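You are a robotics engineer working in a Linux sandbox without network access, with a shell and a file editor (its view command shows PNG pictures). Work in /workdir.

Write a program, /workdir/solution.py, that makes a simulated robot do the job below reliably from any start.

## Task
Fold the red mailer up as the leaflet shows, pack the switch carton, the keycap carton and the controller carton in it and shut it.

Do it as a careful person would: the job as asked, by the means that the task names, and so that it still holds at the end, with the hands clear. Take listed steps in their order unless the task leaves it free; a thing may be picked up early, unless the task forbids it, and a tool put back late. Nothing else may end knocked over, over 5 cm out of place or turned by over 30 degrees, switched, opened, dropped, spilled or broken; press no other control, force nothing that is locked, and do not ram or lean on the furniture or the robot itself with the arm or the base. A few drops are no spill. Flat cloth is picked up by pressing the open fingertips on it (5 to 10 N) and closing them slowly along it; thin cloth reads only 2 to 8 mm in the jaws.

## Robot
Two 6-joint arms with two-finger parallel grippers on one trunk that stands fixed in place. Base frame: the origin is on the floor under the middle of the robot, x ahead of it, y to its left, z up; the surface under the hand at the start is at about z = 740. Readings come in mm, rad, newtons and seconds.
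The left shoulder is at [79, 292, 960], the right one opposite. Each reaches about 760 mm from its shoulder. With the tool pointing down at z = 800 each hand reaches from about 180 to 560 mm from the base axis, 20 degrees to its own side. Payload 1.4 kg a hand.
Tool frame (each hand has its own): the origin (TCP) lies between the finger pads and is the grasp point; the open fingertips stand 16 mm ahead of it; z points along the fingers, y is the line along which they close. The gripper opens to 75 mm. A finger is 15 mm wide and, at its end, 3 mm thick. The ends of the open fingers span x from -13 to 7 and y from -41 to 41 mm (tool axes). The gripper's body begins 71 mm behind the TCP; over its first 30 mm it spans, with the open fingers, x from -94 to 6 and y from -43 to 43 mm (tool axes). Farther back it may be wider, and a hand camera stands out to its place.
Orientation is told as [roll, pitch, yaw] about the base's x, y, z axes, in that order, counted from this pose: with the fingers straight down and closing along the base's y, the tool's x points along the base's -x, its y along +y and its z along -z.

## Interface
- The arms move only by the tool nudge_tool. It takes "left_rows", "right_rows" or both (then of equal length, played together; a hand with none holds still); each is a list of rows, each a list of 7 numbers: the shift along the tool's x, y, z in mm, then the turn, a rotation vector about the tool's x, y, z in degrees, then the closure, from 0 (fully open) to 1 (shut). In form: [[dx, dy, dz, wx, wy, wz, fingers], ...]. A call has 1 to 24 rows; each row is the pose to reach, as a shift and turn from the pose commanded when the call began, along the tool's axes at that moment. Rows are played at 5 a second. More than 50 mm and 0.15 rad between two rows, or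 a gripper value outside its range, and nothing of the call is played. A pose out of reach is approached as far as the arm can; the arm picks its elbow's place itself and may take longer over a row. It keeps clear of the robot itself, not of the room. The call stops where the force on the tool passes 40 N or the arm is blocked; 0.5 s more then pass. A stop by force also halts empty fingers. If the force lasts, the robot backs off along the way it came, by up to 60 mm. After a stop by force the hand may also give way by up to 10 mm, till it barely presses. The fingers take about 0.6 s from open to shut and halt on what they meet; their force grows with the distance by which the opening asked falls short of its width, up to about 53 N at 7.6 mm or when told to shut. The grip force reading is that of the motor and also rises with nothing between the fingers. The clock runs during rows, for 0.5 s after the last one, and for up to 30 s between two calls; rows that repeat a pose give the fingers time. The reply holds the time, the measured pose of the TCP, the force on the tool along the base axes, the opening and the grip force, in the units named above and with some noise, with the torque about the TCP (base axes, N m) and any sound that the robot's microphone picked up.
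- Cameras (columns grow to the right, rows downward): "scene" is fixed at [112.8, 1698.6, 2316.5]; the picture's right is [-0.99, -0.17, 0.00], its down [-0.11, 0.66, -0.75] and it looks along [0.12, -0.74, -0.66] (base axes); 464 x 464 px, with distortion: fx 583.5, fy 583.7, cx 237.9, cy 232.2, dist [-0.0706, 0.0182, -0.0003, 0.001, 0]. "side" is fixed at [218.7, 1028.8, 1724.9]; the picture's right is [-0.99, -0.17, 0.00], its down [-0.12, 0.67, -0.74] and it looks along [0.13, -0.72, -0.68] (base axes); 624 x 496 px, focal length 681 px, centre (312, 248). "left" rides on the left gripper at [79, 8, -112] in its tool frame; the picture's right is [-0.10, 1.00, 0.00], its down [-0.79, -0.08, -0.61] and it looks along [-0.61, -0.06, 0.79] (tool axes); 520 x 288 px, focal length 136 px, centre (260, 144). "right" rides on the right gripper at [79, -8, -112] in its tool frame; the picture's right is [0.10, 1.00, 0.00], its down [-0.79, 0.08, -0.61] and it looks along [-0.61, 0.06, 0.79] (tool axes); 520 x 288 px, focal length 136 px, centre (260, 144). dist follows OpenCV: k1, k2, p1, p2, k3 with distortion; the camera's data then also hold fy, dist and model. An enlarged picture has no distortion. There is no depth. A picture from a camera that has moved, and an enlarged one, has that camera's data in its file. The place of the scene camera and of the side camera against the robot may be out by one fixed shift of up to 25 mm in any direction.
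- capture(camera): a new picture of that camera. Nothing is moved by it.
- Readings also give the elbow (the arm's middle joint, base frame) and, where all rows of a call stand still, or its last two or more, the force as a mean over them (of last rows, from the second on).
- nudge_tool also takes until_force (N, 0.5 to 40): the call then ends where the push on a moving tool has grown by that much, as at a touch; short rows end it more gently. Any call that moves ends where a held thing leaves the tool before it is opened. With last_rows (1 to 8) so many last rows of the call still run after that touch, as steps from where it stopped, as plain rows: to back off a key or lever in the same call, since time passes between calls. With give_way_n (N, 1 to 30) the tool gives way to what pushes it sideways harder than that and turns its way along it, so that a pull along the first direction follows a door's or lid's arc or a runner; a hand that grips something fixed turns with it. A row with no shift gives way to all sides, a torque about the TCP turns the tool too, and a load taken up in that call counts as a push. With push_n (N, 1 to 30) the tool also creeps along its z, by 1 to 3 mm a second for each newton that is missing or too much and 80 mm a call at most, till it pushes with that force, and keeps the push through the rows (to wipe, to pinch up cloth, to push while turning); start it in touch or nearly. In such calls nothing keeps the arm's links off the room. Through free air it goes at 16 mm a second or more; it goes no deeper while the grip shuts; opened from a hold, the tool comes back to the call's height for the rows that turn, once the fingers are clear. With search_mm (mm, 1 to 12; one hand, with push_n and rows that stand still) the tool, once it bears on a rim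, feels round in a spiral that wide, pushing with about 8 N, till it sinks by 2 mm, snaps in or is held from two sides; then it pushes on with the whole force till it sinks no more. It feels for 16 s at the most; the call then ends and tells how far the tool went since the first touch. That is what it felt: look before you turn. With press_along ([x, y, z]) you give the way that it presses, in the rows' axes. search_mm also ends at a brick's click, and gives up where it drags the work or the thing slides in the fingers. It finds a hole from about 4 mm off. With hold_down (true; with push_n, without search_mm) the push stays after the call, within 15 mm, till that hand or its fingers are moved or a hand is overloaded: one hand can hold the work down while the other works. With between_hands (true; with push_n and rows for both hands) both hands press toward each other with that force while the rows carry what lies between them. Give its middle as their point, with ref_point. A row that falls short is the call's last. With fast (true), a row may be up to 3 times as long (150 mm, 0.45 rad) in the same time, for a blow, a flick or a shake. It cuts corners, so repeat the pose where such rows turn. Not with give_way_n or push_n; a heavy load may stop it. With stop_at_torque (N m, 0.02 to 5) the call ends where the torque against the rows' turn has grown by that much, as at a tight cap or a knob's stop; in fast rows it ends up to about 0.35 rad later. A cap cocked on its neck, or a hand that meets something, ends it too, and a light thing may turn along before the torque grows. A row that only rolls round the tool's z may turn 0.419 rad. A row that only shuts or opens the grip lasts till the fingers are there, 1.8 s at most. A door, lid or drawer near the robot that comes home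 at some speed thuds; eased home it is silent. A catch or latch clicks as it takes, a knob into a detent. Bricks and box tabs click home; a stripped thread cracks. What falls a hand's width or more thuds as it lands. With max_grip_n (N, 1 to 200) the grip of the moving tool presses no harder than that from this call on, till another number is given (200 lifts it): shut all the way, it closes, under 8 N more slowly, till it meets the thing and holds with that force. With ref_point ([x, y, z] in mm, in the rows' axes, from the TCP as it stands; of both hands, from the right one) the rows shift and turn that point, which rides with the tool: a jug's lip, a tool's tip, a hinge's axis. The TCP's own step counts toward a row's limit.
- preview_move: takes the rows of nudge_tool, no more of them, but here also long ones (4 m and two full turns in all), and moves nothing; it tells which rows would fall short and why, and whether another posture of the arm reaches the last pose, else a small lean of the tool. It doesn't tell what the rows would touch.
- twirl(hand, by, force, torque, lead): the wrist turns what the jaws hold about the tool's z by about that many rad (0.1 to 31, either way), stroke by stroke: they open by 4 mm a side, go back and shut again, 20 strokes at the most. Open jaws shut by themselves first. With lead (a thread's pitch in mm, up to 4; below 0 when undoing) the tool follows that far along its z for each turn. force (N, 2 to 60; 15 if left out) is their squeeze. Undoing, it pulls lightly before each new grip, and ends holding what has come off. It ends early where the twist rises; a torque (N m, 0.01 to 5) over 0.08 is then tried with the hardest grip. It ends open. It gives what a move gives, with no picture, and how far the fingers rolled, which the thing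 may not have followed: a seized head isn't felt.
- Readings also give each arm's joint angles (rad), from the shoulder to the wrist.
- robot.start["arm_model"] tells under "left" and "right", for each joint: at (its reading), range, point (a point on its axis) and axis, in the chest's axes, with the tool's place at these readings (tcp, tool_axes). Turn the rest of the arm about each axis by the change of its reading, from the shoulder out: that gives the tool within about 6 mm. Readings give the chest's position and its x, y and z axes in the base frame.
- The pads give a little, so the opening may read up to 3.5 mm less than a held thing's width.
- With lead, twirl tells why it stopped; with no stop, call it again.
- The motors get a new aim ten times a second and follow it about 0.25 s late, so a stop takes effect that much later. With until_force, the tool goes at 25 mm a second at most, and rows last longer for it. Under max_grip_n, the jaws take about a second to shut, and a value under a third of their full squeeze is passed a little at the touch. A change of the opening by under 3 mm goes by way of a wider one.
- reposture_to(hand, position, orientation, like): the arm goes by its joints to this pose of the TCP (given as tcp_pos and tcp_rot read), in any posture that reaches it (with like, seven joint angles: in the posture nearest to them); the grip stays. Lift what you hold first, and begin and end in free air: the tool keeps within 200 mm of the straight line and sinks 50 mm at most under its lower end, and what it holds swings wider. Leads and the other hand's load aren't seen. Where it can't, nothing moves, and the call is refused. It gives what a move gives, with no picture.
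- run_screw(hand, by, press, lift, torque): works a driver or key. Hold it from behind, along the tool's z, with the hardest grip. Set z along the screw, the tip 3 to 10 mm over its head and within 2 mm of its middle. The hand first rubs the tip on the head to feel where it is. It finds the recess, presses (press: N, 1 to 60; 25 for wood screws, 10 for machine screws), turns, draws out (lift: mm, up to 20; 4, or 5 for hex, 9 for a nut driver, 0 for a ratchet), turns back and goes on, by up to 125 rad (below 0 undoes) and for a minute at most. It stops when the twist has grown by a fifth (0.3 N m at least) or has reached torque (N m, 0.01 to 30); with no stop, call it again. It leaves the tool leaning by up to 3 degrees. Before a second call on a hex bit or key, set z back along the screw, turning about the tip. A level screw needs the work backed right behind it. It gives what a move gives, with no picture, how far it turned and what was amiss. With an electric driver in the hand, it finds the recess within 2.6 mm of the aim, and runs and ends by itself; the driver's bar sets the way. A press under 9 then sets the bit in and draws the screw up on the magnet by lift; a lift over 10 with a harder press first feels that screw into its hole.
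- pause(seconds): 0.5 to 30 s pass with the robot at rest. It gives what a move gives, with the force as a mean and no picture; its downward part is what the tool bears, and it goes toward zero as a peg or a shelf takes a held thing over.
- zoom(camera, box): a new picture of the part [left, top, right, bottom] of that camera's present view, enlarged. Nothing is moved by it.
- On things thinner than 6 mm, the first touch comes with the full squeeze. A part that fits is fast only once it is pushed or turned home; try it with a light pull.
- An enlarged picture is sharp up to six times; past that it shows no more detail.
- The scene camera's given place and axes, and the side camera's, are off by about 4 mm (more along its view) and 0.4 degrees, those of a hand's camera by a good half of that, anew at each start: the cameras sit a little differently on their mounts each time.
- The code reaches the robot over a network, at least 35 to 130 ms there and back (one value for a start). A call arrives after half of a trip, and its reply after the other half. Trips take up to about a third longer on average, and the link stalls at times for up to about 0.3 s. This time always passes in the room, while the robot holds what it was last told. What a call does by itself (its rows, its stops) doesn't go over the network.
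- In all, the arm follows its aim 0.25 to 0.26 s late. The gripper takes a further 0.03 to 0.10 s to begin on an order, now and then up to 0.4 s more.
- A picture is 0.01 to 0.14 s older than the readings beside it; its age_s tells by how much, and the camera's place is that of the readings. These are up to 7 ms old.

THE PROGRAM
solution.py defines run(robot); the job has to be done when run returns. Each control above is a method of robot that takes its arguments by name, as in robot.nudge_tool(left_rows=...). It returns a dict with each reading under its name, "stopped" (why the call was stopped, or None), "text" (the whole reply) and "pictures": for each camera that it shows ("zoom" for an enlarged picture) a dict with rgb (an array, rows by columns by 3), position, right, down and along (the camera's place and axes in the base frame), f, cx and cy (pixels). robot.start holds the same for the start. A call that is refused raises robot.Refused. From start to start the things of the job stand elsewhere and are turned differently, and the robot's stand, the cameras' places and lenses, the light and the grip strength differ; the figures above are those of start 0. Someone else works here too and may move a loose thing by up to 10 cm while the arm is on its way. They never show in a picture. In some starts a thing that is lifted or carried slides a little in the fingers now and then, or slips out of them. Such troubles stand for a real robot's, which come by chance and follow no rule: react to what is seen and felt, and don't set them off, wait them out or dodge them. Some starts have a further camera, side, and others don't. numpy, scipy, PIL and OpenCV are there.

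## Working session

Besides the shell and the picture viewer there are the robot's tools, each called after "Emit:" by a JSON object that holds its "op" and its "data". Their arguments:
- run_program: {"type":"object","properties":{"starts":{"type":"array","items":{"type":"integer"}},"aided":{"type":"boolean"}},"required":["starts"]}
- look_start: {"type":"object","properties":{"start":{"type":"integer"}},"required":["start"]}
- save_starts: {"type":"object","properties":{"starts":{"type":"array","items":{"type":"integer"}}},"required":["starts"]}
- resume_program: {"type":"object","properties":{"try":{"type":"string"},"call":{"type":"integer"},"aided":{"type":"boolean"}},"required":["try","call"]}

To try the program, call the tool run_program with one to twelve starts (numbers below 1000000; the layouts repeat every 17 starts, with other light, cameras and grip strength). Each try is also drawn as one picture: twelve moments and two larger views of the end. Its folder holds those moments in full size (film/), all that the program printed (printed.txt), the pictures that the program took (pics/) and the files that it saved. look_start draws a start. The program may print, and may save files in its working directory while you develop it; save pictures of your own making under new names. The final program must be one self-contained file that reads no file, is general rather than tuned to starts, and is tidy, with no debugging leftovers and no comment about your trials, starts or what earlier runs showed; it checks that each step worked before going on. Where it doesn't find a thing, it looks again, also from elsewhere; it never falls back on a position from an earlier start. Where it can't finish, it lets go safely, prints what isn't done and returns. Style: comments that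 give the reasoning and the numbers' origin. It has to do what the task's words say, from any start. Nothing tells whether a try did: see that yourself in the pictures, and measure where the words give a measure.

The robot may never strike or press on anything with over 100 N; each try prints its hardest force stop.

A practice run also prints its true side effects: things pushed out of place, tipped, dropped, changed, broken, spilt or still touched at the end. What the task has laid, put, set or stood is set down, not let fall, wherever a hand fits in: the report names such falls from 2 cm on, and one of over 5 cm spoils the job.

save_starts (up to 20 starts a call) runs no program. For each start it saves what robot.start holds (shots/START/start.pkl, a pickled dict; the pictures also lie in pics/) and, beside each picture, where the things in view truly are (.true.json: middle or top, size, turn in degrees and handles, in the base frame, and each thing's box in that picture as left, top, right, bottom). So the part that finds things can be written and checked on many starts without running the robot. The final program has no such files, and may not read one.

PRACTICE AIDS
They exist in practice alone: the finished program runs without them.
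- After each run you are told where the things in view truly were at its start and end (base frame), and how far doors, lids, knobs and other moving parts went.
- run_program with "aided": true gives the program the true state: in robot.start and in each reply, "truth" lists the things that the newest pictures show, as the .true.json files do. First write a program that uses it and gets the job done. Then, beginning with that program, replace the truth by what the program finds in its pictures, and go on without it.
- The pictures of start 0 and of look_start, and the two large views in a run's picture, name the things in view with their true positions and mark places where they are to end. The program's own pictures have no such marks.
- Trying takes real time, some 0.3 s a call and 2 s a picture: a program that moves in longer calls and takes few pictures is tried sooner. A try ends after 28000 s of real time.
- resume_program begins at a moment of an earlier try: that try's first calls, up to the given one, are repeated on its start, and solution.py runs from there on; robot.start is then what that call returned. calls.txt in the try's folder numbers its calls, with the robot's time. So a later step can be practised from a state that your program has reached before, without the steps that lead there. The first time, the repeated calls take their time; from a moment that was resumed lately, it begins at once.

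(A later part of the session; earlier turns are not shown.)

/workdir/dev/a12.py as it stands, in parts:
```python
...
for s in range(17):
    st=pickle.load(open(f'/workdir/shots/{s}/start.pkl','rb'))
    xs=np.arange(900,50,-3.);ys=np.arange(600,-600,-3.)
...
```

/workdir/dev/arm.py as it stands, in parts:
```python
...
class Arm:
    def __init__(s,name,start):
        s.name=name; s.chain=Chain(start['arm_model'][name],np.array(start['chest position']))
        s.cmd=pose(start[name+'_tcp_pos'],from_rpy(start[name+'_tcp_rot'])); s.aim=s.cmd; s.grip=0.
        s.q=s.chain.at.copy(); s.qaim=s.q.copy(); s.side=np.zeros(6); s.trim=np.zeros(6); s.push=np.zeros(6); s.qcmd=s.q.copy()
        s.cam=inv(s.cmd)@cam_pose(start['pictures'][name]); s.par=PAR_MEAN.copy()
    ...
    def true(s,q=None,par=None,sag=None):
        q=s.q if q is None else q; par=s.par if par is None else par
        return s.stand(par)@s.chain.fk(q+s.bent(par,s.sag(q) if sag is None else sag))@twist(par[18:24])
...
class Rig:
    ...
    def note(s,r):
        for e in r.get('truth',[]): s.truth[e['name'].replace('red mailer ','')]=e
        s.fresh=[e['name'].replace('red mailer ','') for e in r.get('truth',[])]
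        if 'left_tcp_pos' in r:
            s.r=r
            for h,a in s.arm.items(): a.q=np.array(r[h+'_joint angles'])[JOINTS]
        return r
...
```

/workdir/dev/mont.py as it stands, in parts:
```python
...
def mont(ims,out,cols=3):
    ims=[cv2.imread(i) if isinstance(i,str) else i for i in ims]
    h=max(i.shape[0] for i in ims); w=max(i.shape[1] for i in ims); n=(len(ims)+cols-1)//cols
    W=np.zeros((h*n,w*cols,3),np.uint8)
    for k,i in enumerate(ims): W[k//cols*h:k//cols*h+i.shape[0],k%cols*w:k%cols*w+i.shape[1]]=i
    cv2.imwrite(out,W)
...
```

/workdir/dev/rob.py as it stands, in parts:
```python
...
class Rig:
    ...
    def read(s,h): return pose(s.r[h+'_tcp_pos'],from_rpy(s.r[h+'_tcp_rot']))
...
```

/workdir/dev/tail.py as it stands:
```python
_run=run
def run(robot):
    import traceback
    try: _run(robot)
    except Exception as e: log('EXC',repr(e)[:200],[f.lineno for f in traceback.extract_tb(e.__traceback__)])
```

View /workdir/pics/m.png

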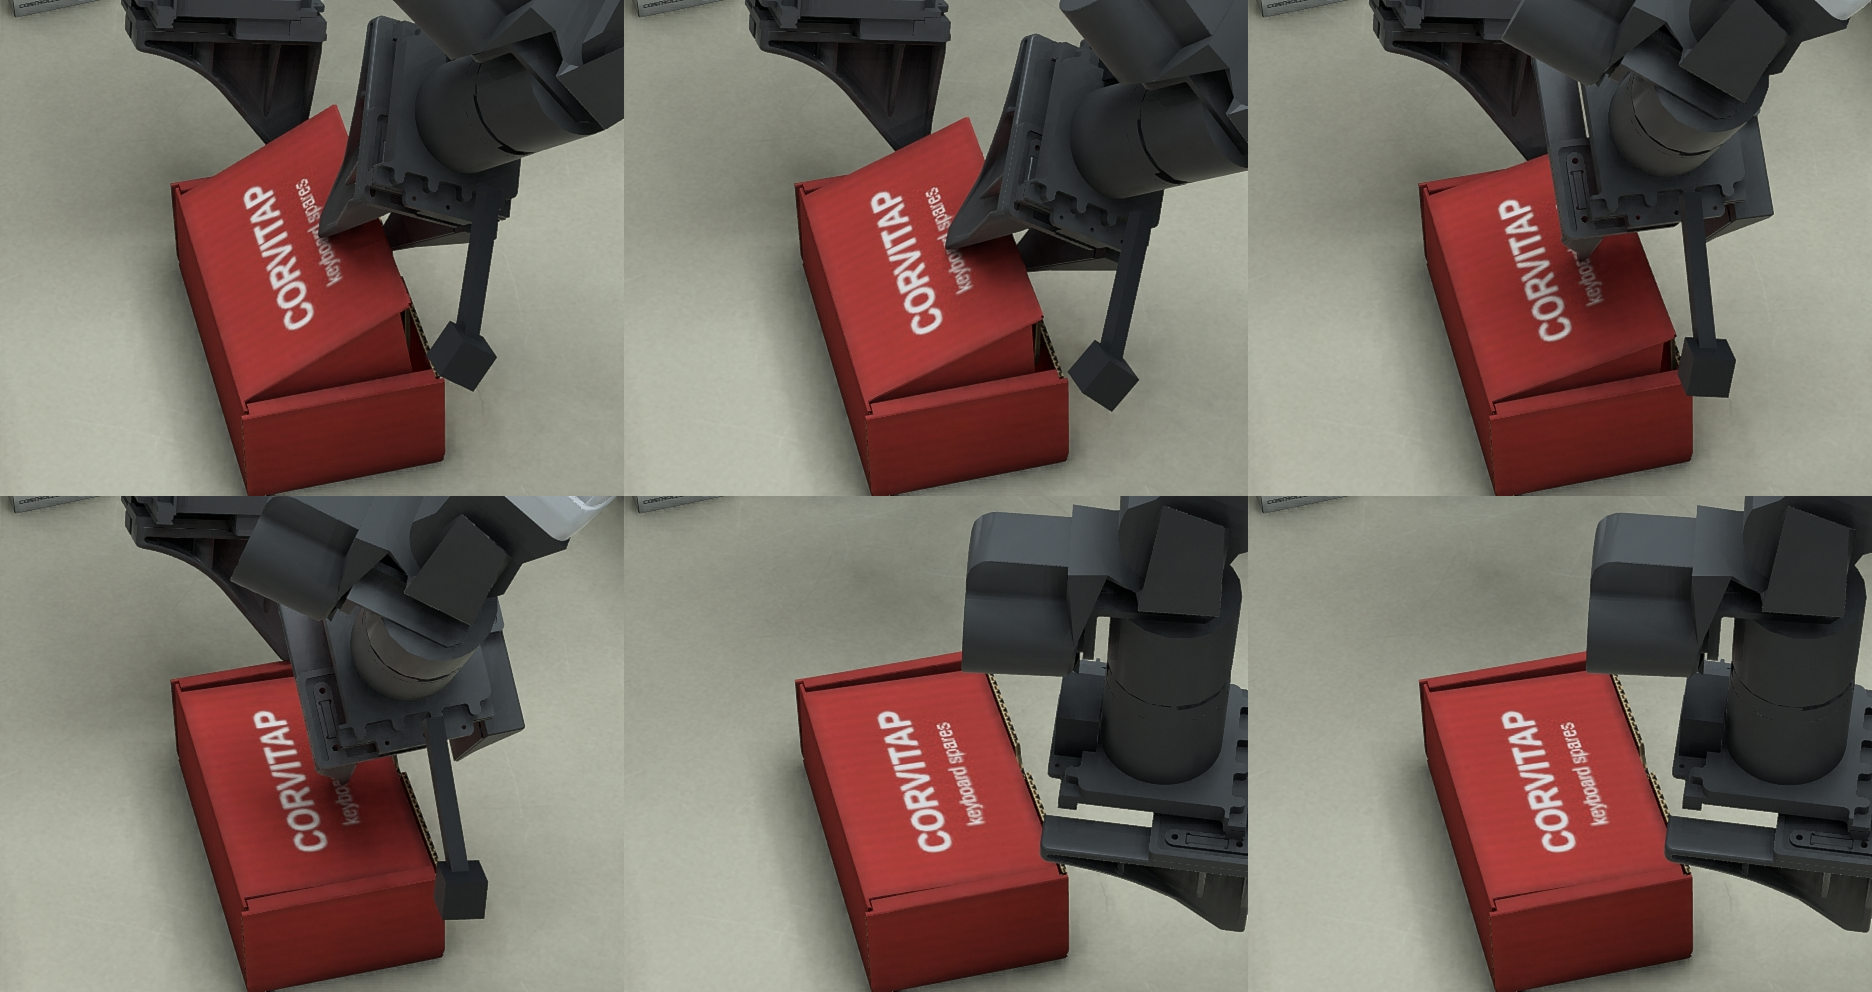

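```bash
cd /workdir/dev; cp e27.py e28_shut.py; cat kin.py; echo -----; cat fit.py; echo ------; cat e13.py; echo -----; cat e20.py; echo -----; cat e21.py
```

```text
import numpy as np, cv2, pickle, time
from scipy.spatial.transform import Rotation as Rot
R_DOWN = np.diag([-1., 1., -1.])
def rotvec(v): return cv2.Rodrigues(np.asarray(v, float))[0]
def logrot(R): return Rot.from_matrix(R).as_rotvec()
def rx(d): return rotvec([np.radians(d),0,0])
def ry(d): return rotvec([0,np.radians(d),0])
def rz(d): return rotvec([0,0,np.radians(d)])
def unit(v):
    v=np.asarray(v,float); return v/np.linalg.norm(v)
def pose(p=(0,0,0),R=np.eye(3)):
    T=np.eye(4); T[:3,:3]=R; T[:3,3]=p; return T
def inv(T):
    return pose(-T[:3,:3].T@T[:3,3],T[:3,:3].T)
def apply(T,P): return np.asarray(P,float)@T[:3,:3].T+T[:3,3]
def from_rpy(r): return Rot.from_euler('xyz',r).as_matrix()@R_DOWN
def to_rpy(R): return Rot.from_matrix(R@R_DOWN).as_euler('xyz')
def blend(A,B,s):
    return pose(A[:3,3]*(1-s)+B[:3,3]*s, A[:3,:3]@rotvec(s*logrot(A[:3,:3].T@B[:3,:3])))
def axes(z,y):
    z=unit(z); y=unit(np.asarray(y,float)-z*np.dot(y,z)); return np.c_[np.cross(y,z),y,z]
JOINTS=[0,1,3,4,5,6]
class Chain:
    def __init__(s,m,chest):
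        s.at=np.array(m['at'])[JOINTS]; s.rng=np.array(m['range'])[JOINTS]
        s.pt=np.array(m['point'])[JOINTS]+chest; s.ax=np.array([unit(a) for a in np.array(m['axis'])[JOINTS]])
        s.T0=pose(np.array(m['tcp'])+chest,Rot.from_matrix(np.array(m['tool_axes']).T).as_matrix())
    def fk(s,q,full=False):
        R=np.eye(3); t=np.zeros(3); P=np.zeros((6,3)); A=np.zeros((6,3))
        for i in range(6):
            P[i]=R@s.pt[i]+t; A[i]=R@s.ax[i]
            R=R@rotvec(s.ax[i]*(q[i]-s.at[i])); t=P[i]-R@s.pt[i]
        T=pose(t,R)@s.T0
        if not full: return T
        return T,np.r_[np.cross(A,T[:3,3]-P).T,A.T],P
    def ik(s,T,q=None,margin=0.0,n=40):
        q=np.array(s.at if q is None else q,float); W=np.array([1,1,1,200,200,200.])
        for _ in range(n):
            F,J,_p=s.fk(q,True)
            e=np.r_[T[:3,3]-F[:3,3],logrot(T[:3,:3]@F[:3,:3].T)]*W
            if np.linalg.norm(e)<.05: break
            J=J*W[:,None]
            d=np.linalg.solve(J.T@J+25*np.eye(6),J.T@e)
            q=np.clip(q+d*min(1,.4/np.abs(d).max()),s.rng[:,0]+margin,s.rng[:,1]-margin)
        return q,np.linalg.norm(e)
-----
def rim_points(step=4.):
    out=[]
    for k,(par,at,d,poly) in enumerate(PANELS.values()):
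        pl=np.array(poly,float)
        for a,b in zip(pl,np.roll(pl,-1,0)):
            L=np.linalg.norm(b-a); t=(b-a)/(L+1e-9); n=int(L/step)
            out+=[[k,*(a+t*L*(i+.5)/n),t[1],-t[0]] for i in range(n)]
    out=np.array(out); z=np.zeros((len(out),1))
    return out[:,0].astype(int),np.c_[out[:,1:3],z],np.c_[out[:,3:],z]
RIM_K,RIM_P,RIM_N=rim_points()
NAMES=list(PANELS)
def carried(name):
    """Panels that a crease moves."""
    return [name]+[m for n,p in PANELS.items() if p[0]==name for m in carried(n)]
MOVED={n:np.isin(RIM_K,[NAMES.index(m) for m in carried(n)]) for n in NAMES}
def facing(T):
    """Panel pose in a camera, shifted to the face that the camera sees."""
    return T@pose([0,0,CARD*(inv(T)[2,3]>CARD/2)])
def draw(pic,T,angles):
    mask=np.zeros(pic['rgb'].shape[:2],'u1')
    for n,P in panel_poses(angles).items():
        X=apply(facing(T@P),np.c_[PANELS[n][3],np.zeros(len(PANELS[n][3]))])
        if X[:,2].min()>10: cv2.fillPoly(mask,[np.round(project(pic,X)*16).astype('i4')],1,shift=4)
    return cv2.morphologyEx(mask,cv2.MORPH_CLOSE,np.ones((3,3),'u1'))
def colours(pic):
    """Per pixel: is it card, is it plainly something else (lit and not red)."""
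    if 'card' not in pic:
        R,G,B=cv2.GaussianBlur(pic['rgb'].astype('f4'),(0,0),.6).transpose(2,0,1)
        pic['card']=(R-G>.38*R)&(R-G>10)&(B>.6*G)&(B<1.6*G+5)
        pic['green']=np.median(G[pic['card']]) if pic['card'].any() else 40
        pic['other']=(R-G<.25*R)&(G>1.15*pic['green'])
    return pic['card'],pic['other']
def edge_offsets(pic,T,angles,reach):
    """Silhouette points of the model (camera frame), their picture normals and how far off the seen edge lies."""
    card,other=colours(pic); H,W=card.shape
    F=np.array([facing(T@P) for P in panel_poses(angles).values()])[RIM_K]
    turn=lambda V:np.einsum('nij,nj->ni',F[:,:3,:3],V)
    X=turn(RIM_P)+F[:,:3,3]; xy=project(pic,X)
    t=project(pic,X+turn(np.cross(RIM_N,[0,0,1])))-xy; out=project(pic,X+turn(RIM_N))-xy
    n=np.c_[t[:,1],-t[:,0]]; n/=np.linalg.norm(n,axis=1)[:,None]+1e-9; n*=np.sign((n*out).sum(1))[:,None]
    m=sample(draw(pic,T,angles),xy[:,None]+np.array([-4,-2,2,3.5,5,7])[None,:,None]*n[:,None])
    I=np.nonzero((X[:,2]>20)&(xy>3).all(1)&(xy<[W-4,H-4]).all(1)&m[:,:2].all(1)&~m[:,2:].any(1))[0]
    if len(I)<10: return I[:0],X[:0],n[:0],np.zeros(0),len(I)
    s=np.arange(-reach-6,reach+8.1,.5); L=xy[I,None]+s[None,:,None]*n[I,None]
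    rgb=pic['rgb'].astype('f4'); a=sample(rgb[...,0]-rgb[...,1],L); c=sample(card.astype('f4'),L)>.5; o=sample(other.astype('f4'),L)>.5
    k=np.arange(12,len(s)-16); drop=a[:,k-2]+a[:,k-1]-a[:,k+1]-a[:,k+2]
    good=c[:,k-5]&~c[:,k+5]&(o[:,k+8]|o[:,k+15])
    score=np.where(good,drop,0)*(1-.5*np.abs(s[k])/reach); j=score.argmax(1); r=np.arange(len(j))
    jj=np.clip(j[:,None]+np.arange(-3,4),0,len(k)-1); w=np.maximum(drop[r[:,None],jj]-.3*drop[r,j][:,None],0)
    d=(w*s[k][jj]).sum(1)/(w.sum(1)+1e-9); ok=score[r,j]>5
    return I[ok],X[I[ok]],n[I[ok]],d[ok],len(I)
def fit_box(shots,B,angles,free={},reach=(14,10,6,4,3,2,2),cam_sigma=(.7,.003)):
    """shots: (picture, camera pose). free: crease -> how far (degrees) it may be off."""
    angles={**{n:0. for n in free},**angles}; names=list(free); m=3+len(names); cams=[C for _,C in shots]
    sigma=np.r_[50,50,.5,np.radians([free[n] for n in names]),np.tile(np.repeat(cam_sigma,3),len(shots))]; total=np.zeros(len(sigma))
    for w in reach:
        Js=[];ds=[];seen=0; P=panel_poses(angles)
        for i,((pic,_),C) in enumerate(zip(shots,cams)):
            T=inv(C)@B; I,X,n,d,cnt=edge_offsets(pic,T,angles,w); seen+=cnt
            g=np.c_[n*pic['f']/X[:,2:],-(n*X[:,:2]).sum(1)*pic['f']/X[:,2]**2]
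            about=lambda A,ax:(np.cross(A[:3,:3]@ax,X-A[:3,3])*g).sum(1)
            J=np.zeros((len(d),len(sigma))); J[:,:2]=g@T[:3,:2]; J[:,2]=about(T,[0,0,1])
            for j,name in enumerate(names):
                _,at,o,_=PANELS[name]; J[:,3+j]=about(T@P[name]@pose([*at,CARD/2]),[o[1],-o[0],0])*MOVED[name][I]
            J[:,m+6*i:m+6*i+6]=-np.c_[g,np.cross(X,g)]; Js.append(J);ds.append(d)
        J=np.vstack(Js); d=np.concatenate(ds)
        if len(d)<20: return B,angles,dict(n=0,share=0,res=9,sd=sigma[:m])
        x=np.zeros(len(sigma))
        for sg in(w,w/2,w/4,max(.3,w/6)):
            wt=1/(1+((d-J@x)/sg)**2)/(.5*w)**2; A=J.T@(J*wt[:,None])+np.diag(sigma**-2); x=np.linalg.solve(A,J.T@(wt*d)-total/sigma**2)
        total+=x; B=B@pose([*x[:2],0],rotvec([0,0,x[2]]))
        for name,dx in zip(names,x[3:]): angles[name]+=np.degrees(dx)
        cams=[C@twist(x[m+6*i:m+6*i+6]) for i,C in enumerate(cams)]
    e=np.abs(d-J@x); sd=np.sqrt(np.diag(np.linalg.inv(A)))[:m]*np.r_[1,1,[57.3]*(m-2)]
    return B,angles,dict(n=int((e<1).sum()),share=(e<1).sum()/seen,res=float(np.median(e)),sd=sd,cams=cams)
def overlay(pic,C,B,angles,k=2):
    im=cv2.resize(pic['rgb'][...,::-1],None,fx=k,fy=k,interpolation=cv2.INTER_CUBIC)
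    for n,P in panel_poses(angles).items():
        X=apply(facing(inv(C)@B@P),np.c_[PANELS[n][3],np.zeros(len(PANELS[n][3]))])
        if X[:,2].min()>10: cv2.polylines(im,[np.round(((project(pic,X)+.5)*k-.5)*16).astype('i4')],True,(0,255,255),1,cv2.LINE_AA,4)
    return im
------
def run(robot):
    g=restore(robot); g.fold={}
    hold=held(30,0,90); c=(6,0,13); O=np.zeros(3)
    def P(b,R,N,c=c,r=196,T=None):
        lid=np.interp(b,[0,14,25],[0,10,9]); p=on_panel(g,'wingR',(103,r,3),back=b,lid=lid); d=unit((p-[0,51.5,0])*[0,1,1])
        T=np.interp(b,[0,14,25],[0,2,1.5]) if T is None else T; return (p,R,-N*d+T*np.array([0,-d[2],d[1]])+[-.3*N*d[1],0,0],c)
    R=held(8,18,-10)
    both(g,'right',[((105,205,40),R,O,c),((105,205,9),R,O,c),((105,203,3),R,(0,0,-1),c)],press((5,-20,3),hold,18))
    peek(g,(0,120,40),200)
    go(g,'right',((103,196,3),R,(-.5,-2,-1),c),((103,196,3),R,(-1.2,-4.5,-1),c),*[P(b,held(8,max(18,b+14),-10),4.5) for b in (0,1,2,4,6,8,10,12,14,16,18,21,24,27,31,35,39)]); st(g,'right','pass1')
    p=P(39,R,0)[0]; go(g,'right',(p+[5,15,10],held(8,45,-10),O,c),((106,215,60),R,O,c),((105,208,8),R,O,c)); st(g,'right','off')
    c2=(6,0,2)
    go(g,'right',((103,196,19),R,(-1,-3,0),c2),*[P(b,R,4,c2) for b in(10,14,18,24,30,38,46)]); st(g,'right','46')
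    go(g,'right',*[P(b,held(15,10,-10),N,c2) for b,N in((54,3),(62,2),(70,1),(78,0),(86,0),(94,0))]); st(g,'right','94')
    peek(g,(0,50,80),200)
    R=held(15,10,-10)
    go(g,'right',*[P(b,R,0,c2,r,0) for b,r in((80,196),(65,199),(50,204),(35,210))]); st(g,'right','off')
    go(g,'left',((5,-20,40),hold),((142,15,40),held(35,-5)),*press((142,15,3),held(35,-5),18)); st(g,'left','hold')
    g.save('back2')
    go(g,'right',*[P(b,R,N,c2,196,T) for b,N,T in((40,2,.3),(50,2,.5),(60,2,.8),(70,1,1),(80,0,1.2),(90,0,1.5))],*[P(b,held(20,0,0),0,(6,0,15),184) for b in(100,110,120,130,140,144)]); st(g,'right','140')
    peek(g,(0,0,80),200)
    g.call('pause',seconds=20)
    go(g,'right',*[P(b,held(20,0,0),0,(6,0,15),184,0) for b in(130,115,100,85,70,60)]); st(g,'right','off')
    peek(g,(0,0,80),200); g.save('back3')
-----
def park(g):
    for h,(x,y,yaw),to in(('left',(494,246,55),(430,370)),('right',(473,-212,7),(480,-370)),('right',(354,-318,-103+180),(370,-370))):
        T=tip_pose([x+1,y,744],rz(yaw)@R_DOWN); U=tip_pose([*to,744.5],R_DOWN)
        g.go(h,lifted(T,60),lifted(T,30),T,T,grip=0); g.go(h,T,T,grip=1,max_grip_n=20); log(g.r[h+'_gripper_width'],g.r[h+'_grip_force'])
        g.go(h,lifted(T,25),lifted(U,25),lifted(U,5),U,U); g.go(h,U,grip=0.2,max_grip_n=200); g.go(h,lifted(U,60))
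    for h in HANDS: g.arm[h].grip=1
    home(g)
def run(robot):
    g=restore(robot); g.fold={}; park(g); look(g,'right'); g.save('parked')
    hold=held(30,0,90); c=(6,0,13)
    def P(b,R,N,c=c,r=196,T=None):
        lid=np.interp(b,[0,14,25],[0,10,9]); p=on_panel(g,'wingR',(103,r,3),back=b,lid=lid); d=unit((p-[0,51.5,0])*[0,1,1])
        T=np.interp(b,[0,14,25],[0,2,1.5]) if T is None else T; return (p,R,-N*d+T*np.array([0,-d[2],d[1]])+[-.3*N*d[1],0,0],c)
    R=held(8,18,-10)
    both(g,'right',[((105,205,40),R,O,c),((105,205,9),R,O,c),((105,203,3),R,(0,0,-1),c)],press((5,-20,3),hold,18))
    go(g,'right',((103,196,3),R,(-.5,-2,-1),c),((103,196,3),R,(-1.2,-4.5,-1),c),*[P(b,held(8,max(18,b+14),-10),4.5) for b in (0,1,2,4,6,8,10,12,14,16,18,21,24,27,31,35,39)]); peek(g,(0,120,40),200); st(g,'right','pass1')
    p=P(39,R,0)[0]; go(g,'right',(p+[5,15,10],held(8,45,-10),O,c),((106,215,60),R,O,c),((105,208,8),R,O,c)); st(g,'right','off')
    pin=held(40,8,90)
    go(g,'left',((5,-20,30),hold),*press((20,-70,3),pin,19)); g.save('p1')
    c2=(6,0,2); H=np.array([0,-51.5,1.5])
    def Q(f,b,R,k=1,r=196):
        p=on_panel(g,'wingR',(103,r,3),back=b,lid=8*k); a=p-[0,51.5,1.5]; Mb=230; Fz=(295-Mb)/103; F=k*np.array([-.5,(a[1]*Fz-Mb)/a[2],Fz])
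        return (H+rx(f)@(p-H),R,rx(f)@F,c2)
    R2=held(15,8,-10)
    go(g,'right',((103,196,19),R,(-1,-3,0),c2),*[P(b,R,4,c2) for b in(10,14,18,24)],Q(5,30,R),Q(12,36,R),Q(20,38,R),Q(30,38,R)); peek(g,(0,60,80),220); st(g,'right','30')
    go(g,'right',*[Q(f,38,R2) for f in(40,50,60)]); peek(g,(0,0,100),220); st(g,'right','60')
    g.call('pause',seconds=3)
    go(g,'right',*[Q(f,b,R2,k,r) for f,b,k,r in((50,32,.6,196),(40,25,.3,197),(30,18,0,200),(20,12,0,210))],((150,220,100),R)); peek(g,(0,60,80),220); st(g,'right','off')
    go(g,'left',*[(on_panel(g,'front',(20,-70,3),front=f),pin,(0,0,-N)) for f,N in((0,8),(0,3),(6,2),(12,2),(18,2),(24,1.5),(30,1),(40,0))],((25,-60,50),pin)); home(g,'left'); peek(g,(0,60,40),220); st(g,'left','eased')
    g.fold=dict(front=25,back=16); look(g,'left',dict(front=15,back=15,lid=5,wingR=8)); g.save('tilted')
-----
def run(robot):
    g=restore(robot); h='right'; b0=g.fold['back']; w0=g.fold['wingR']+8; log(g.fold)
    e=np.radians(40); z=np.array([-np.cos(e),-np.sin(e),0]); R=axes(z,[0,0,1])
    if R[1,0]>0: R=axes(z,[0,0,-1])
    def K(f,b,out=0,N=0,w=w0):
        P=tipped(f)@panel_poses(dict(back=b,lid=g.fold['lid'],wingR=w))['wingR']
        return (apply(P,[110,170,1.5]-out*z),P[:3,:3]@R,N*P[:3,1],O)
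    pin=held(35,22,90); at=(40,-72,3)
    go(g,h,((230,0,160),held(25,5,60)),K(0,b0,90),grip=.4)
    both(g,h,[K(0,b0,50),K(0,b0,20),K(0,b0),K(0,b0)],[((100,-90,70),pin)]+press(at,pin,15))
    go(g,h,K(0,b0),K(0,b0),grip=1,max_grip_n=25); peek(g,(0,30,80),200); st(g,h,'pinch',g.r[h+'_gripper_width'],g.r[h+'_grip_force'])
    go(g,h,*[K(f,b0-(b0-55)*f/55,0,3*min(1,f/13)) for f in(5,13,20,30,40,48,55)]); show(g,55,front=55,back=55); peek(g,(0,0,100),200); st(g,h,'55')
    g.call('pause',seconds=4)
    go(g,h,*[K(f,b,0,N) for f,b,N in((45,58,2),(35,61,1),(25,63,0))])
    go(g,'left',(at,pin,(0,0,-2)),(np.add(at,[0,0,5]),pin),(np.add(at,[10,0,45]),pin),((120,-90,90),pin)); st(g,h,'unpinned')
    g.B=g.B@pose([0,-21,0]); go(g,h,K(12,64),K(0,65),K(0,65)); go(g,h,K(0,65),K(0,65),grip=.4,max_grip_n=200); go(g,h,K(0,65,40),K(0,65,90),((230,0,160),held(25,5,60)))
    for k in HANDS: g.arm[k].grip=1
    home(g); g.fold.update(front=24,back=65); peek(g,(0,0,40),200)
    for k in HANDS: look(g,k,dict(front=12,back=12,lid=5,wingR=8))
    g.save('tilted')
```

```bash
cd /workdir/dev; cat clr.py; cat mk.sh; cat mont.py; ls ../runs | tr '\n' ' '; for n in 025 026 027; do echo == $n; cut -c1-170 ../runs/${n}_*/log.txt | tail -22; done
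```

```text
def hand_points(open_=0.):
    """(name, points in the tool frame, radius)"""
    s=np.array([0,6,12,17,24,32,40,48,54,60,64,68,70]); back=np.interp(s,[0,17,32,48,60,68],[-4,-18,-30,-46,-67,-92]); th=np.interp(s,[0,13,29,49,70],[2.2,4.8,8.3,17.5,26])
    F=[];T=[]
    for si,b,t in zip(s,back,th):
        for x in np.linspace(b,6,6):
            for y in(open_/2,open_/2+t):
                for sg in(-1,1): (T if si<15 else F).append([x,sg*y,16-si])
    rails=[[x,y,z] for x in np.linspace(-94,6,7) for y in np.linspace(-43,43,7) for z in(-71,-94)]
    return [('tip',np.array(T),0),('fin',np.array(F),0),('rail',np.array(rails),0),('motor',np.array([[-44,0,z] for z in(-100,-120,-140,-160)]),30),
      ('cam',np.array([[x,0,-122] for x in(20,45,70)]),7),('cam',np.array([[88,0,-122]]),19)]
def arm_points(a,T,open_=0.):
    q,e=a.chain.ik(T,a.chain.at); F,J,P=a.chain.fk(q,True); ax=J[3:,4]
    out=[(n,apply(T,p),r) for n,p,r in hand_points(open_)]
    out+=[('m5',np.array([P[4]+ax*k for k in(40,20,0,-22)]),32),('wrist',np.array([P[3],(P[3]+P[4])/2]),38),('fore',np.linspace(P[3],P[2],8),32)]
    return out,q,e
def card_dist(X,angles,skip=()):
    best=(1e9,None)
    for n,P in panel_poses(angles).items():
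        if n in skip: continue
        Y=apply(inv(P),X); pl=np.array(PANELS[n][3],'f4')
        d=np.array([np.hypot(max(0,-cv2.pointPolygonTest(pl,(float(y[0]),float(y[1])),True)),y[2]-1.5)-1.5 for y in Y])
        if d.min()<best[0]: best=(d.min(),n)
    return best
def clear(g,ws,angles,tag='',limit=15,open_=0.):
    """ws: hand -> waypoint"""
    A={}; msg=[]
    for h,w in ws.items():
        T=W(g,h,*w)[0]; A[h],q,e=arm_points(g.arm[h],T,open_ if np.isscalar(open_) else open_.get(h,0))
        m=np.degrees(np.minimum(q-g.arm[h].chain.rng[:,0],g.arm[h].chain.rng[:,1]-q))
        if e>1 or m.min()<8: msg.append('%s IK e=%.0f j%d m=%.0f'%(h[0],e,m.argmin()+1,m.min()))
        for n,X,r in A[h]:
            d,k=card_dist(apply(inv(g.B),X),angles)
            if d-r<limit and n!='tip': msg.append('%s.%s-%s %.0f'%(h[0],n,k,d-r))
            if n!='tip' and X[:,2].min()-r-TABLE<5: msg.append('%s.%s-table %.0f'%(h[0],n,X[:,2].min()-r-TABLE))
            D=np.maximum(np.abs(X[:,[0,2]]-[0,823])-[160,27],0); ds=np.linalg.norm(D,axis=1).min()-r
            if ds<limit: msg.append('%s.%s-shelf %.0f'%(h[0],n,ds))
    if len(A)==2:
        d=min((np.linalg.norm(X[:,None]-Y,axis=2).min()-r-s,n+'/'+m) for n,X,r in A['left'] for m,Y,s in A['right'])
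        if d[0]<limit+25: msg.append('hands %s %.0f'%(d[1],d[0]))
    print(tag,'|',', '.join(msg))
class G0: pass
def dry(x=420,y=0):
    s=pickle.load(open('/workdir/shots/3/start.pkl','rb')); g=G0(); g.arm={h:Arm(h,s) for h in HANDS}; g.B=pose([x,y,TABLE],rz(-90)); g.fold={}; return g
#!/bin/bash
# mk.sh files... ; ST=run:name embeds a saved state
cd /workdir/dev; cat "$@" tail.py > ../solution.py
if [ -n "$ST" ]; then f=$(ls /workdir/runs/$(printf %03d ${ST%%:*})_*/st_${ST##*:}.pkl); echo "STATE='$(base64 -w0 $f)'" >> ../solution.py; fi
python3 -m py_compile ../solution.py
import sys,cv2,numpy as np
def mont(ims,out,cols=3):
    ims=[cv2.imread(i) if isinstance(i,str) else i for i in ims]
    h=max(i.shape[0] for i in ims); w=max(i.shape[1] for i in ims); n=(len(ims)+cols-1)//cols
    W=np.zeros((h*n,w*cols,3),np.uint8)
    for k,i in enumerate(ims): W[k//cols*h:k//cols*h+i.shape[0],k%cols*w:k%cols*w+i.shape[1]]=i
    cv2.imwrite(out,W)
if __name__=='__main__': mont(sys.argv[2:],'/workdir/pics/m.png',int(sys.argv[1]))
002_start1 003_start2 004_start1 005_start3 006_start3 007_start3 008_start3 009_start3 010_start3 011_start3 012_start3 013_start3 014_start3 015_start3 016_start3 017_start3 018_start3 019_start3 020_start3 021_start3 022_start3 023_start3 024_start3 025_start3 026_start3 027_start3 028_start3 029_start3 030_start3 031_start3 032_start3 033_start3 034_start3 035_start3 036_start3 037_start3 038_start3 039_start3 040_start3 041_start3 042_start3 043_start3 044_start3 045_start3 046_start3 047_start3 048_start3 049_start3 050_start3 051_start3 052_start3 053_start3 054_start3 055_start3 056_start3 057_start3 058_start3 059_start3 060_start3 061_start3 062_start3 063_start3 064_start3 065_start3 066_start3 067_start3 068_start3 069_start3 070_start3 == 025
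edge [68.6, 228.3, 4.8] F [-4.5, -0.1, -1.2]  | 314 25 741 y-87 t0
10 [37.8, 225.5, 44.9] F [-0.9, 0.1, -0.4]  | 315 25 741 y-87 t0
== 026
edge [104.0, 198.1, 2.5] F [-1.3, -4.4, -1.8]  | 312 25 741 y-89 t0
6 [104.7, 196.4, 19.5] F [-1.2, -5.0, 0.9] back=4 lid=3 wingR=2 | 312 25 741 y-89 t0
12 [104.2, 192.1, 42.4] F [-1.2, -5.2, 0.5] back=10 lid=8 wingR=4 | 312 25 741 y-89 t0
18 [104.1, 185.6, 56.9] F [-1.0, -5.2, 0.1] back=14 lid=11 wingR=5 | 312 25 741 y-89 t0
27 [105.0, 176.6, 73.6] F [-0.8, -5.6, -0.1] back=20 lid=13 wingR=6 | 312 25 741 y-89 t0
35 [105.5, 165.1, 91.4] F [-1.0, -5.0, -1.3] back=28 lid=13 wingR=7 | 311 25 741 y-89 t0
off [105.7, 212.2, 5.4] F [0.1, 0.0, 0.3] back=6 lid=-1 | 311 25 741 y-89 t0
== saved back1 call 44 t 61.0
== 027
pass1 [104.5, 157.1, 102.9] F [-0.8, -4.6, -1.7] back=34 lid=12 wingR=7 | 312 25 741 y-89 t0
off [105.5, 212.6, 6.1] F [0.0, 0.1, 0.0] back=8 lid=-1 | 313 25 741 y-89 t0
46 [103.1, 145.9, 99.9] F [-0.6, -3.7, -1.4] back=45 lid=10 wingR=9 | 312 25 741 y-89 t0
94 [100.7, 53.2, 130.8] F [0.4, -4.6, 1.9] back=85 lid=4 wingR=29 tuck=-7 | 312 25 741 y-89 t0
off [101.3, 177.1, 92.6] F [-0.2, -0.0, 0.0] back=37 lid=0 wingR=11 tuck=-1 | 312 25 741 y-89 t0
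hold [145.1, 14.7, 2.2] F [-1.0, -0.1, -18.5] back=37 topL=1 lid=0 wingR=11 tuck=-1 | 310 27 742 y-89 t0
== saved back2 call 43 t 74.9
140 [103.1, -56.0, 67.8] F [-0.3, -1.2, -1.6] bearL=-2 topL=1 bearR=-1 wingR=26 | 309 27 741 y-89 t0
off [103.2, 110.0, 120.7] F [-0.1, -0.0, 0.1] back=81 bearL=-1 topL=1 lid=1 bearR=-1 wingR=11 tuck=-1 | 309 27 742 y-90 t0
== saved back3 call 48 t 101.5
```

```bash
cd /workdir; ls shots/0 shots/0/pics; python3 - <<'E'
import sys; sys.path.insert(0,'dev')
from mont import mont
import cv2,glob,pickle
ims=[]
for s in range(17):
    st=pickle.load(open(f'shots/{s}/start.pkl','rb'))
    p=st['pictures']['scene']['rgb'][...,::-1]; k=310/max(p.shape[:2]); im=cv2.resize(p,None,fx=k,fy=k,interpolation=cv2.INTER_AREA); cv2.putText(im,str(s)+('s' if 'side' in st['pictures'] else ''),(4,18),0,.6,(0,255,255),2); ims.append(im)
    print(s,p.shape[:2],[round(x) for x in st['pictures']['scene']['position']],round(st['pictures']['scene']['f']),st['left_tcp_pos'],st['right_tcp_pos'],st['pictures']['left']['rgb'].shape[:2],round(st['pictures']['left']['f']))
mont(ims,'pics/m.png',6)
E
```

```text
shots/0:
pics
start.pkl

shots/0/pics:
000_left.json
000_left.png
000_left.true.json
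000_right.json
000_right.png
000_right.true.json
000_scene.json
000_scene.png
000_scene.true.json
000_side.json
000_side.png
000_side.true.json
0 (464, 464) [113, 1699, 2316] 584 [362.9, 160.6, 950.4] [265.3, -66.3, 996.7] (288, 520) 136
1 (464, 464) [681, 302, 1578] 439 [272.9, 22.5, 951.8] [319.6, -230.5, 986.0] (288, 520) 136
2 (464, 464) [93, 773, 1717] 584 [318.2, 99.5, 952.1] [309.9, -121.3, 951.1] (288, 520) 136
3 (464, 464) [304, 651, 1458] 402 [259.9, 87.4, 997.5] [348.1, -185.0, 950.7] (288, 520) 136
4 (464, 464) [340, 704, 1351] 452 [270.4, 43.4, 952.9] [327.5, -219.7, 951.8] (288, 520) 136
5 (464, 464) [722, 466, 1540] 456 [273.4, 11.3, 953.2] [288.0, -269.7, 952.3] (288, 520) 136
6 (464, 464) [779, 329, 1540] 377 [267.5, 52.0, 1000.0] [306.1, -249.3, 1025.4] (288, 520) 136
7 (464, 464) [766, 671, 1340] 524 [302.9, 387.4, 950.4] [305.7, -341.2, 952.2] (288, 520) 136
8 (464, 464) [236, 614, 1379] 382 [256.6, 94.3, 1016.0] [366.3, -228.5, 948.8] (288, 520) 136
9 (464, 464) [261, 991, 1674] 551 [358.4, 166.0, 950.7] [253.8, -97.2, 1002.8] (288, 520) 136
10 (464, 464) [803, -300, 1609] 416 [320.0, 99.1, 950.8] [283.6, -172.8, 1012.2] (288, 520) 136
11 (464, 464) [131, 730, 1323] 449 [305.6, 133.4, 1008.4] [309.7, -124.1, 972.2] (288, 520) 136
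12 (464, 464) [-97, 901, 1579] 584 [321.2, 89.7, 952.7] [333.4, -213.4, 996.0] (288, 520) 136
13 (464, 464) [276, 655, 1433] 540 [307.7, 127.3, 999.2] [349.1, -184.3, 950.5] (288, 520) 136
14 (464, 464) [670, 548, 1506] 520 [270.7, 32.2, 978.9] [338.4, -204.2, 950.5] (288, 520) 136
15 (464, 464) [741, -325, 1538] 427 [375.3, 202.9, 951.5] [325.9, -75.2, 951.4] (288, 520) 136
16 (464, 464) [861, 208, 1597] 424 [302.8, 143.9, 1005.0] [355.0, -176.5, 949.9] (288, 520) 136
```

View /workdir/pics/m.png

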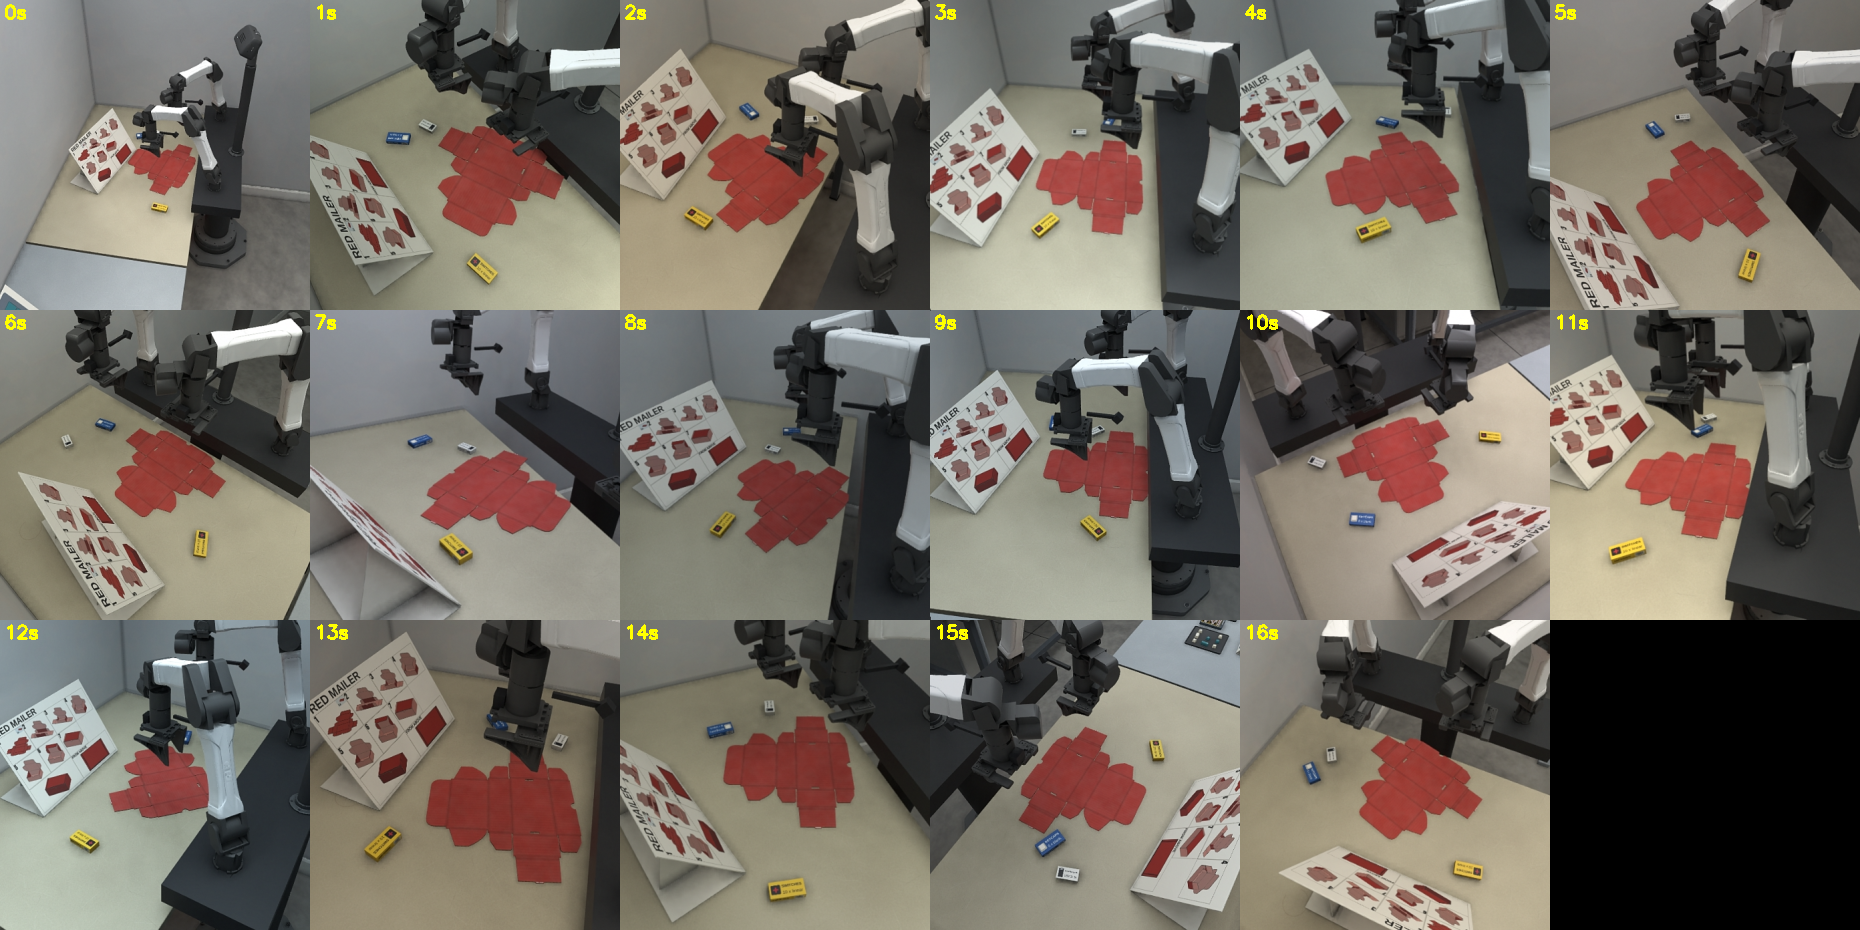

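```bash
cd /workdir; python3 - <<'E'
import sys; sys.path.insert(0,'dev')
from mont import mont
import cv2,glob,pickle,json,numpy as np
T=pickle.load(open('dev/truth.pkl','rb'))
print(type(T), list(T[0].keys()) if isinstance(T,(dict,list)) else '')
print(open('shots/0/pics/000_scene.true.json').read()[:700])
ims=[]
for s in (1,2,7,10,14,15):
    st=pickle.load(open(f'shots/{s}/start.pkl','rb'))
    ims.append(st['pictures']['right']['rgb'][...,::-1])
mont(ims,'pics/m.png',3)
print({k:v for k,v in st['pictures']['right'].items() if k!='rgb'}); print(st.keys())
E
```

```text
<class 'dict'> ['red mailer', 'switch carton', 'red mailer inside', 'keycap carton', 'controller carton', 'red mailer left outer wall', 'red mailer left back ear', 'red mailer left wall top', 'red mailer left inner wall', 'red mailer left front ear', 'red mailer back wall', 'red mailer left lid wing', 'red mailer right wall top', 'red mailer right outer wall', 'red mailer right inner wall', 'red mailer front wall']
{"time_s": 0.0, "things": [{"name": "red mailer", "centre": [309.0, 72.0, 741.0], "size": [186.0, 103.0, 3.0], "yaw": -105.0, "tilt": 0, "foot_top_z": [740.0, 743.0], "box": [236, 233, 279, 270]}, {"name": "switch carton", "centre": [330.0, 392.0, 749.0], "size": [80.0, 38.0, 19.0], "yaw": 172.0, "tilt": 0, "foot_top_z": [740.0, 759.0], "box": [226, 303, 251, 319]}, {"name": "red mailer inside", "top": [313.0, 71.0, 743.0], "size": [142.0, 76.0], "yaw": -105.0}, {"name": "keycap carton", "centre": [537.0, -183.0, 748.0], "size": [80.0, 40.0, 16.0], "yaw": -163.0, "tilt": 0, "foot_top_z": [740.0, 756.0], "box": [204, 199, 212, 208]}, {"name": "controller carton", "centre": [434.0, -224.0, 748
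{'position': array([ 246.2,  -81.8, 1062.3]), 'right': array([-0.0994,  0.995 , -0.0016]), 'down': array([0.7847, 0.0793, 0.6147]), 'along': array([ 0.6118,  0.06  , -0.7888]), 'f': 135.7, 'cx': 260.0, 'cy': 144.0, 'age_s': 0.036}
dict_keys(['stopped', 'text', 't', 'left_tcp_pos', 'left_tcp_rot', 'left_force', 'left_ft_torque', 'left_gripper_width', 'left_grip_force', 'left_joint angles', 'left_elbow', 'right_tcp_pos', 'right_tcp_rot', 'right_force', 'right_ft_torque', 'right_gripper_width', 'right_grip_force', 'right_joint angles', 'right_elbow', 'chest position', 'chest axes', 'pictures', 'arm_model'])
```

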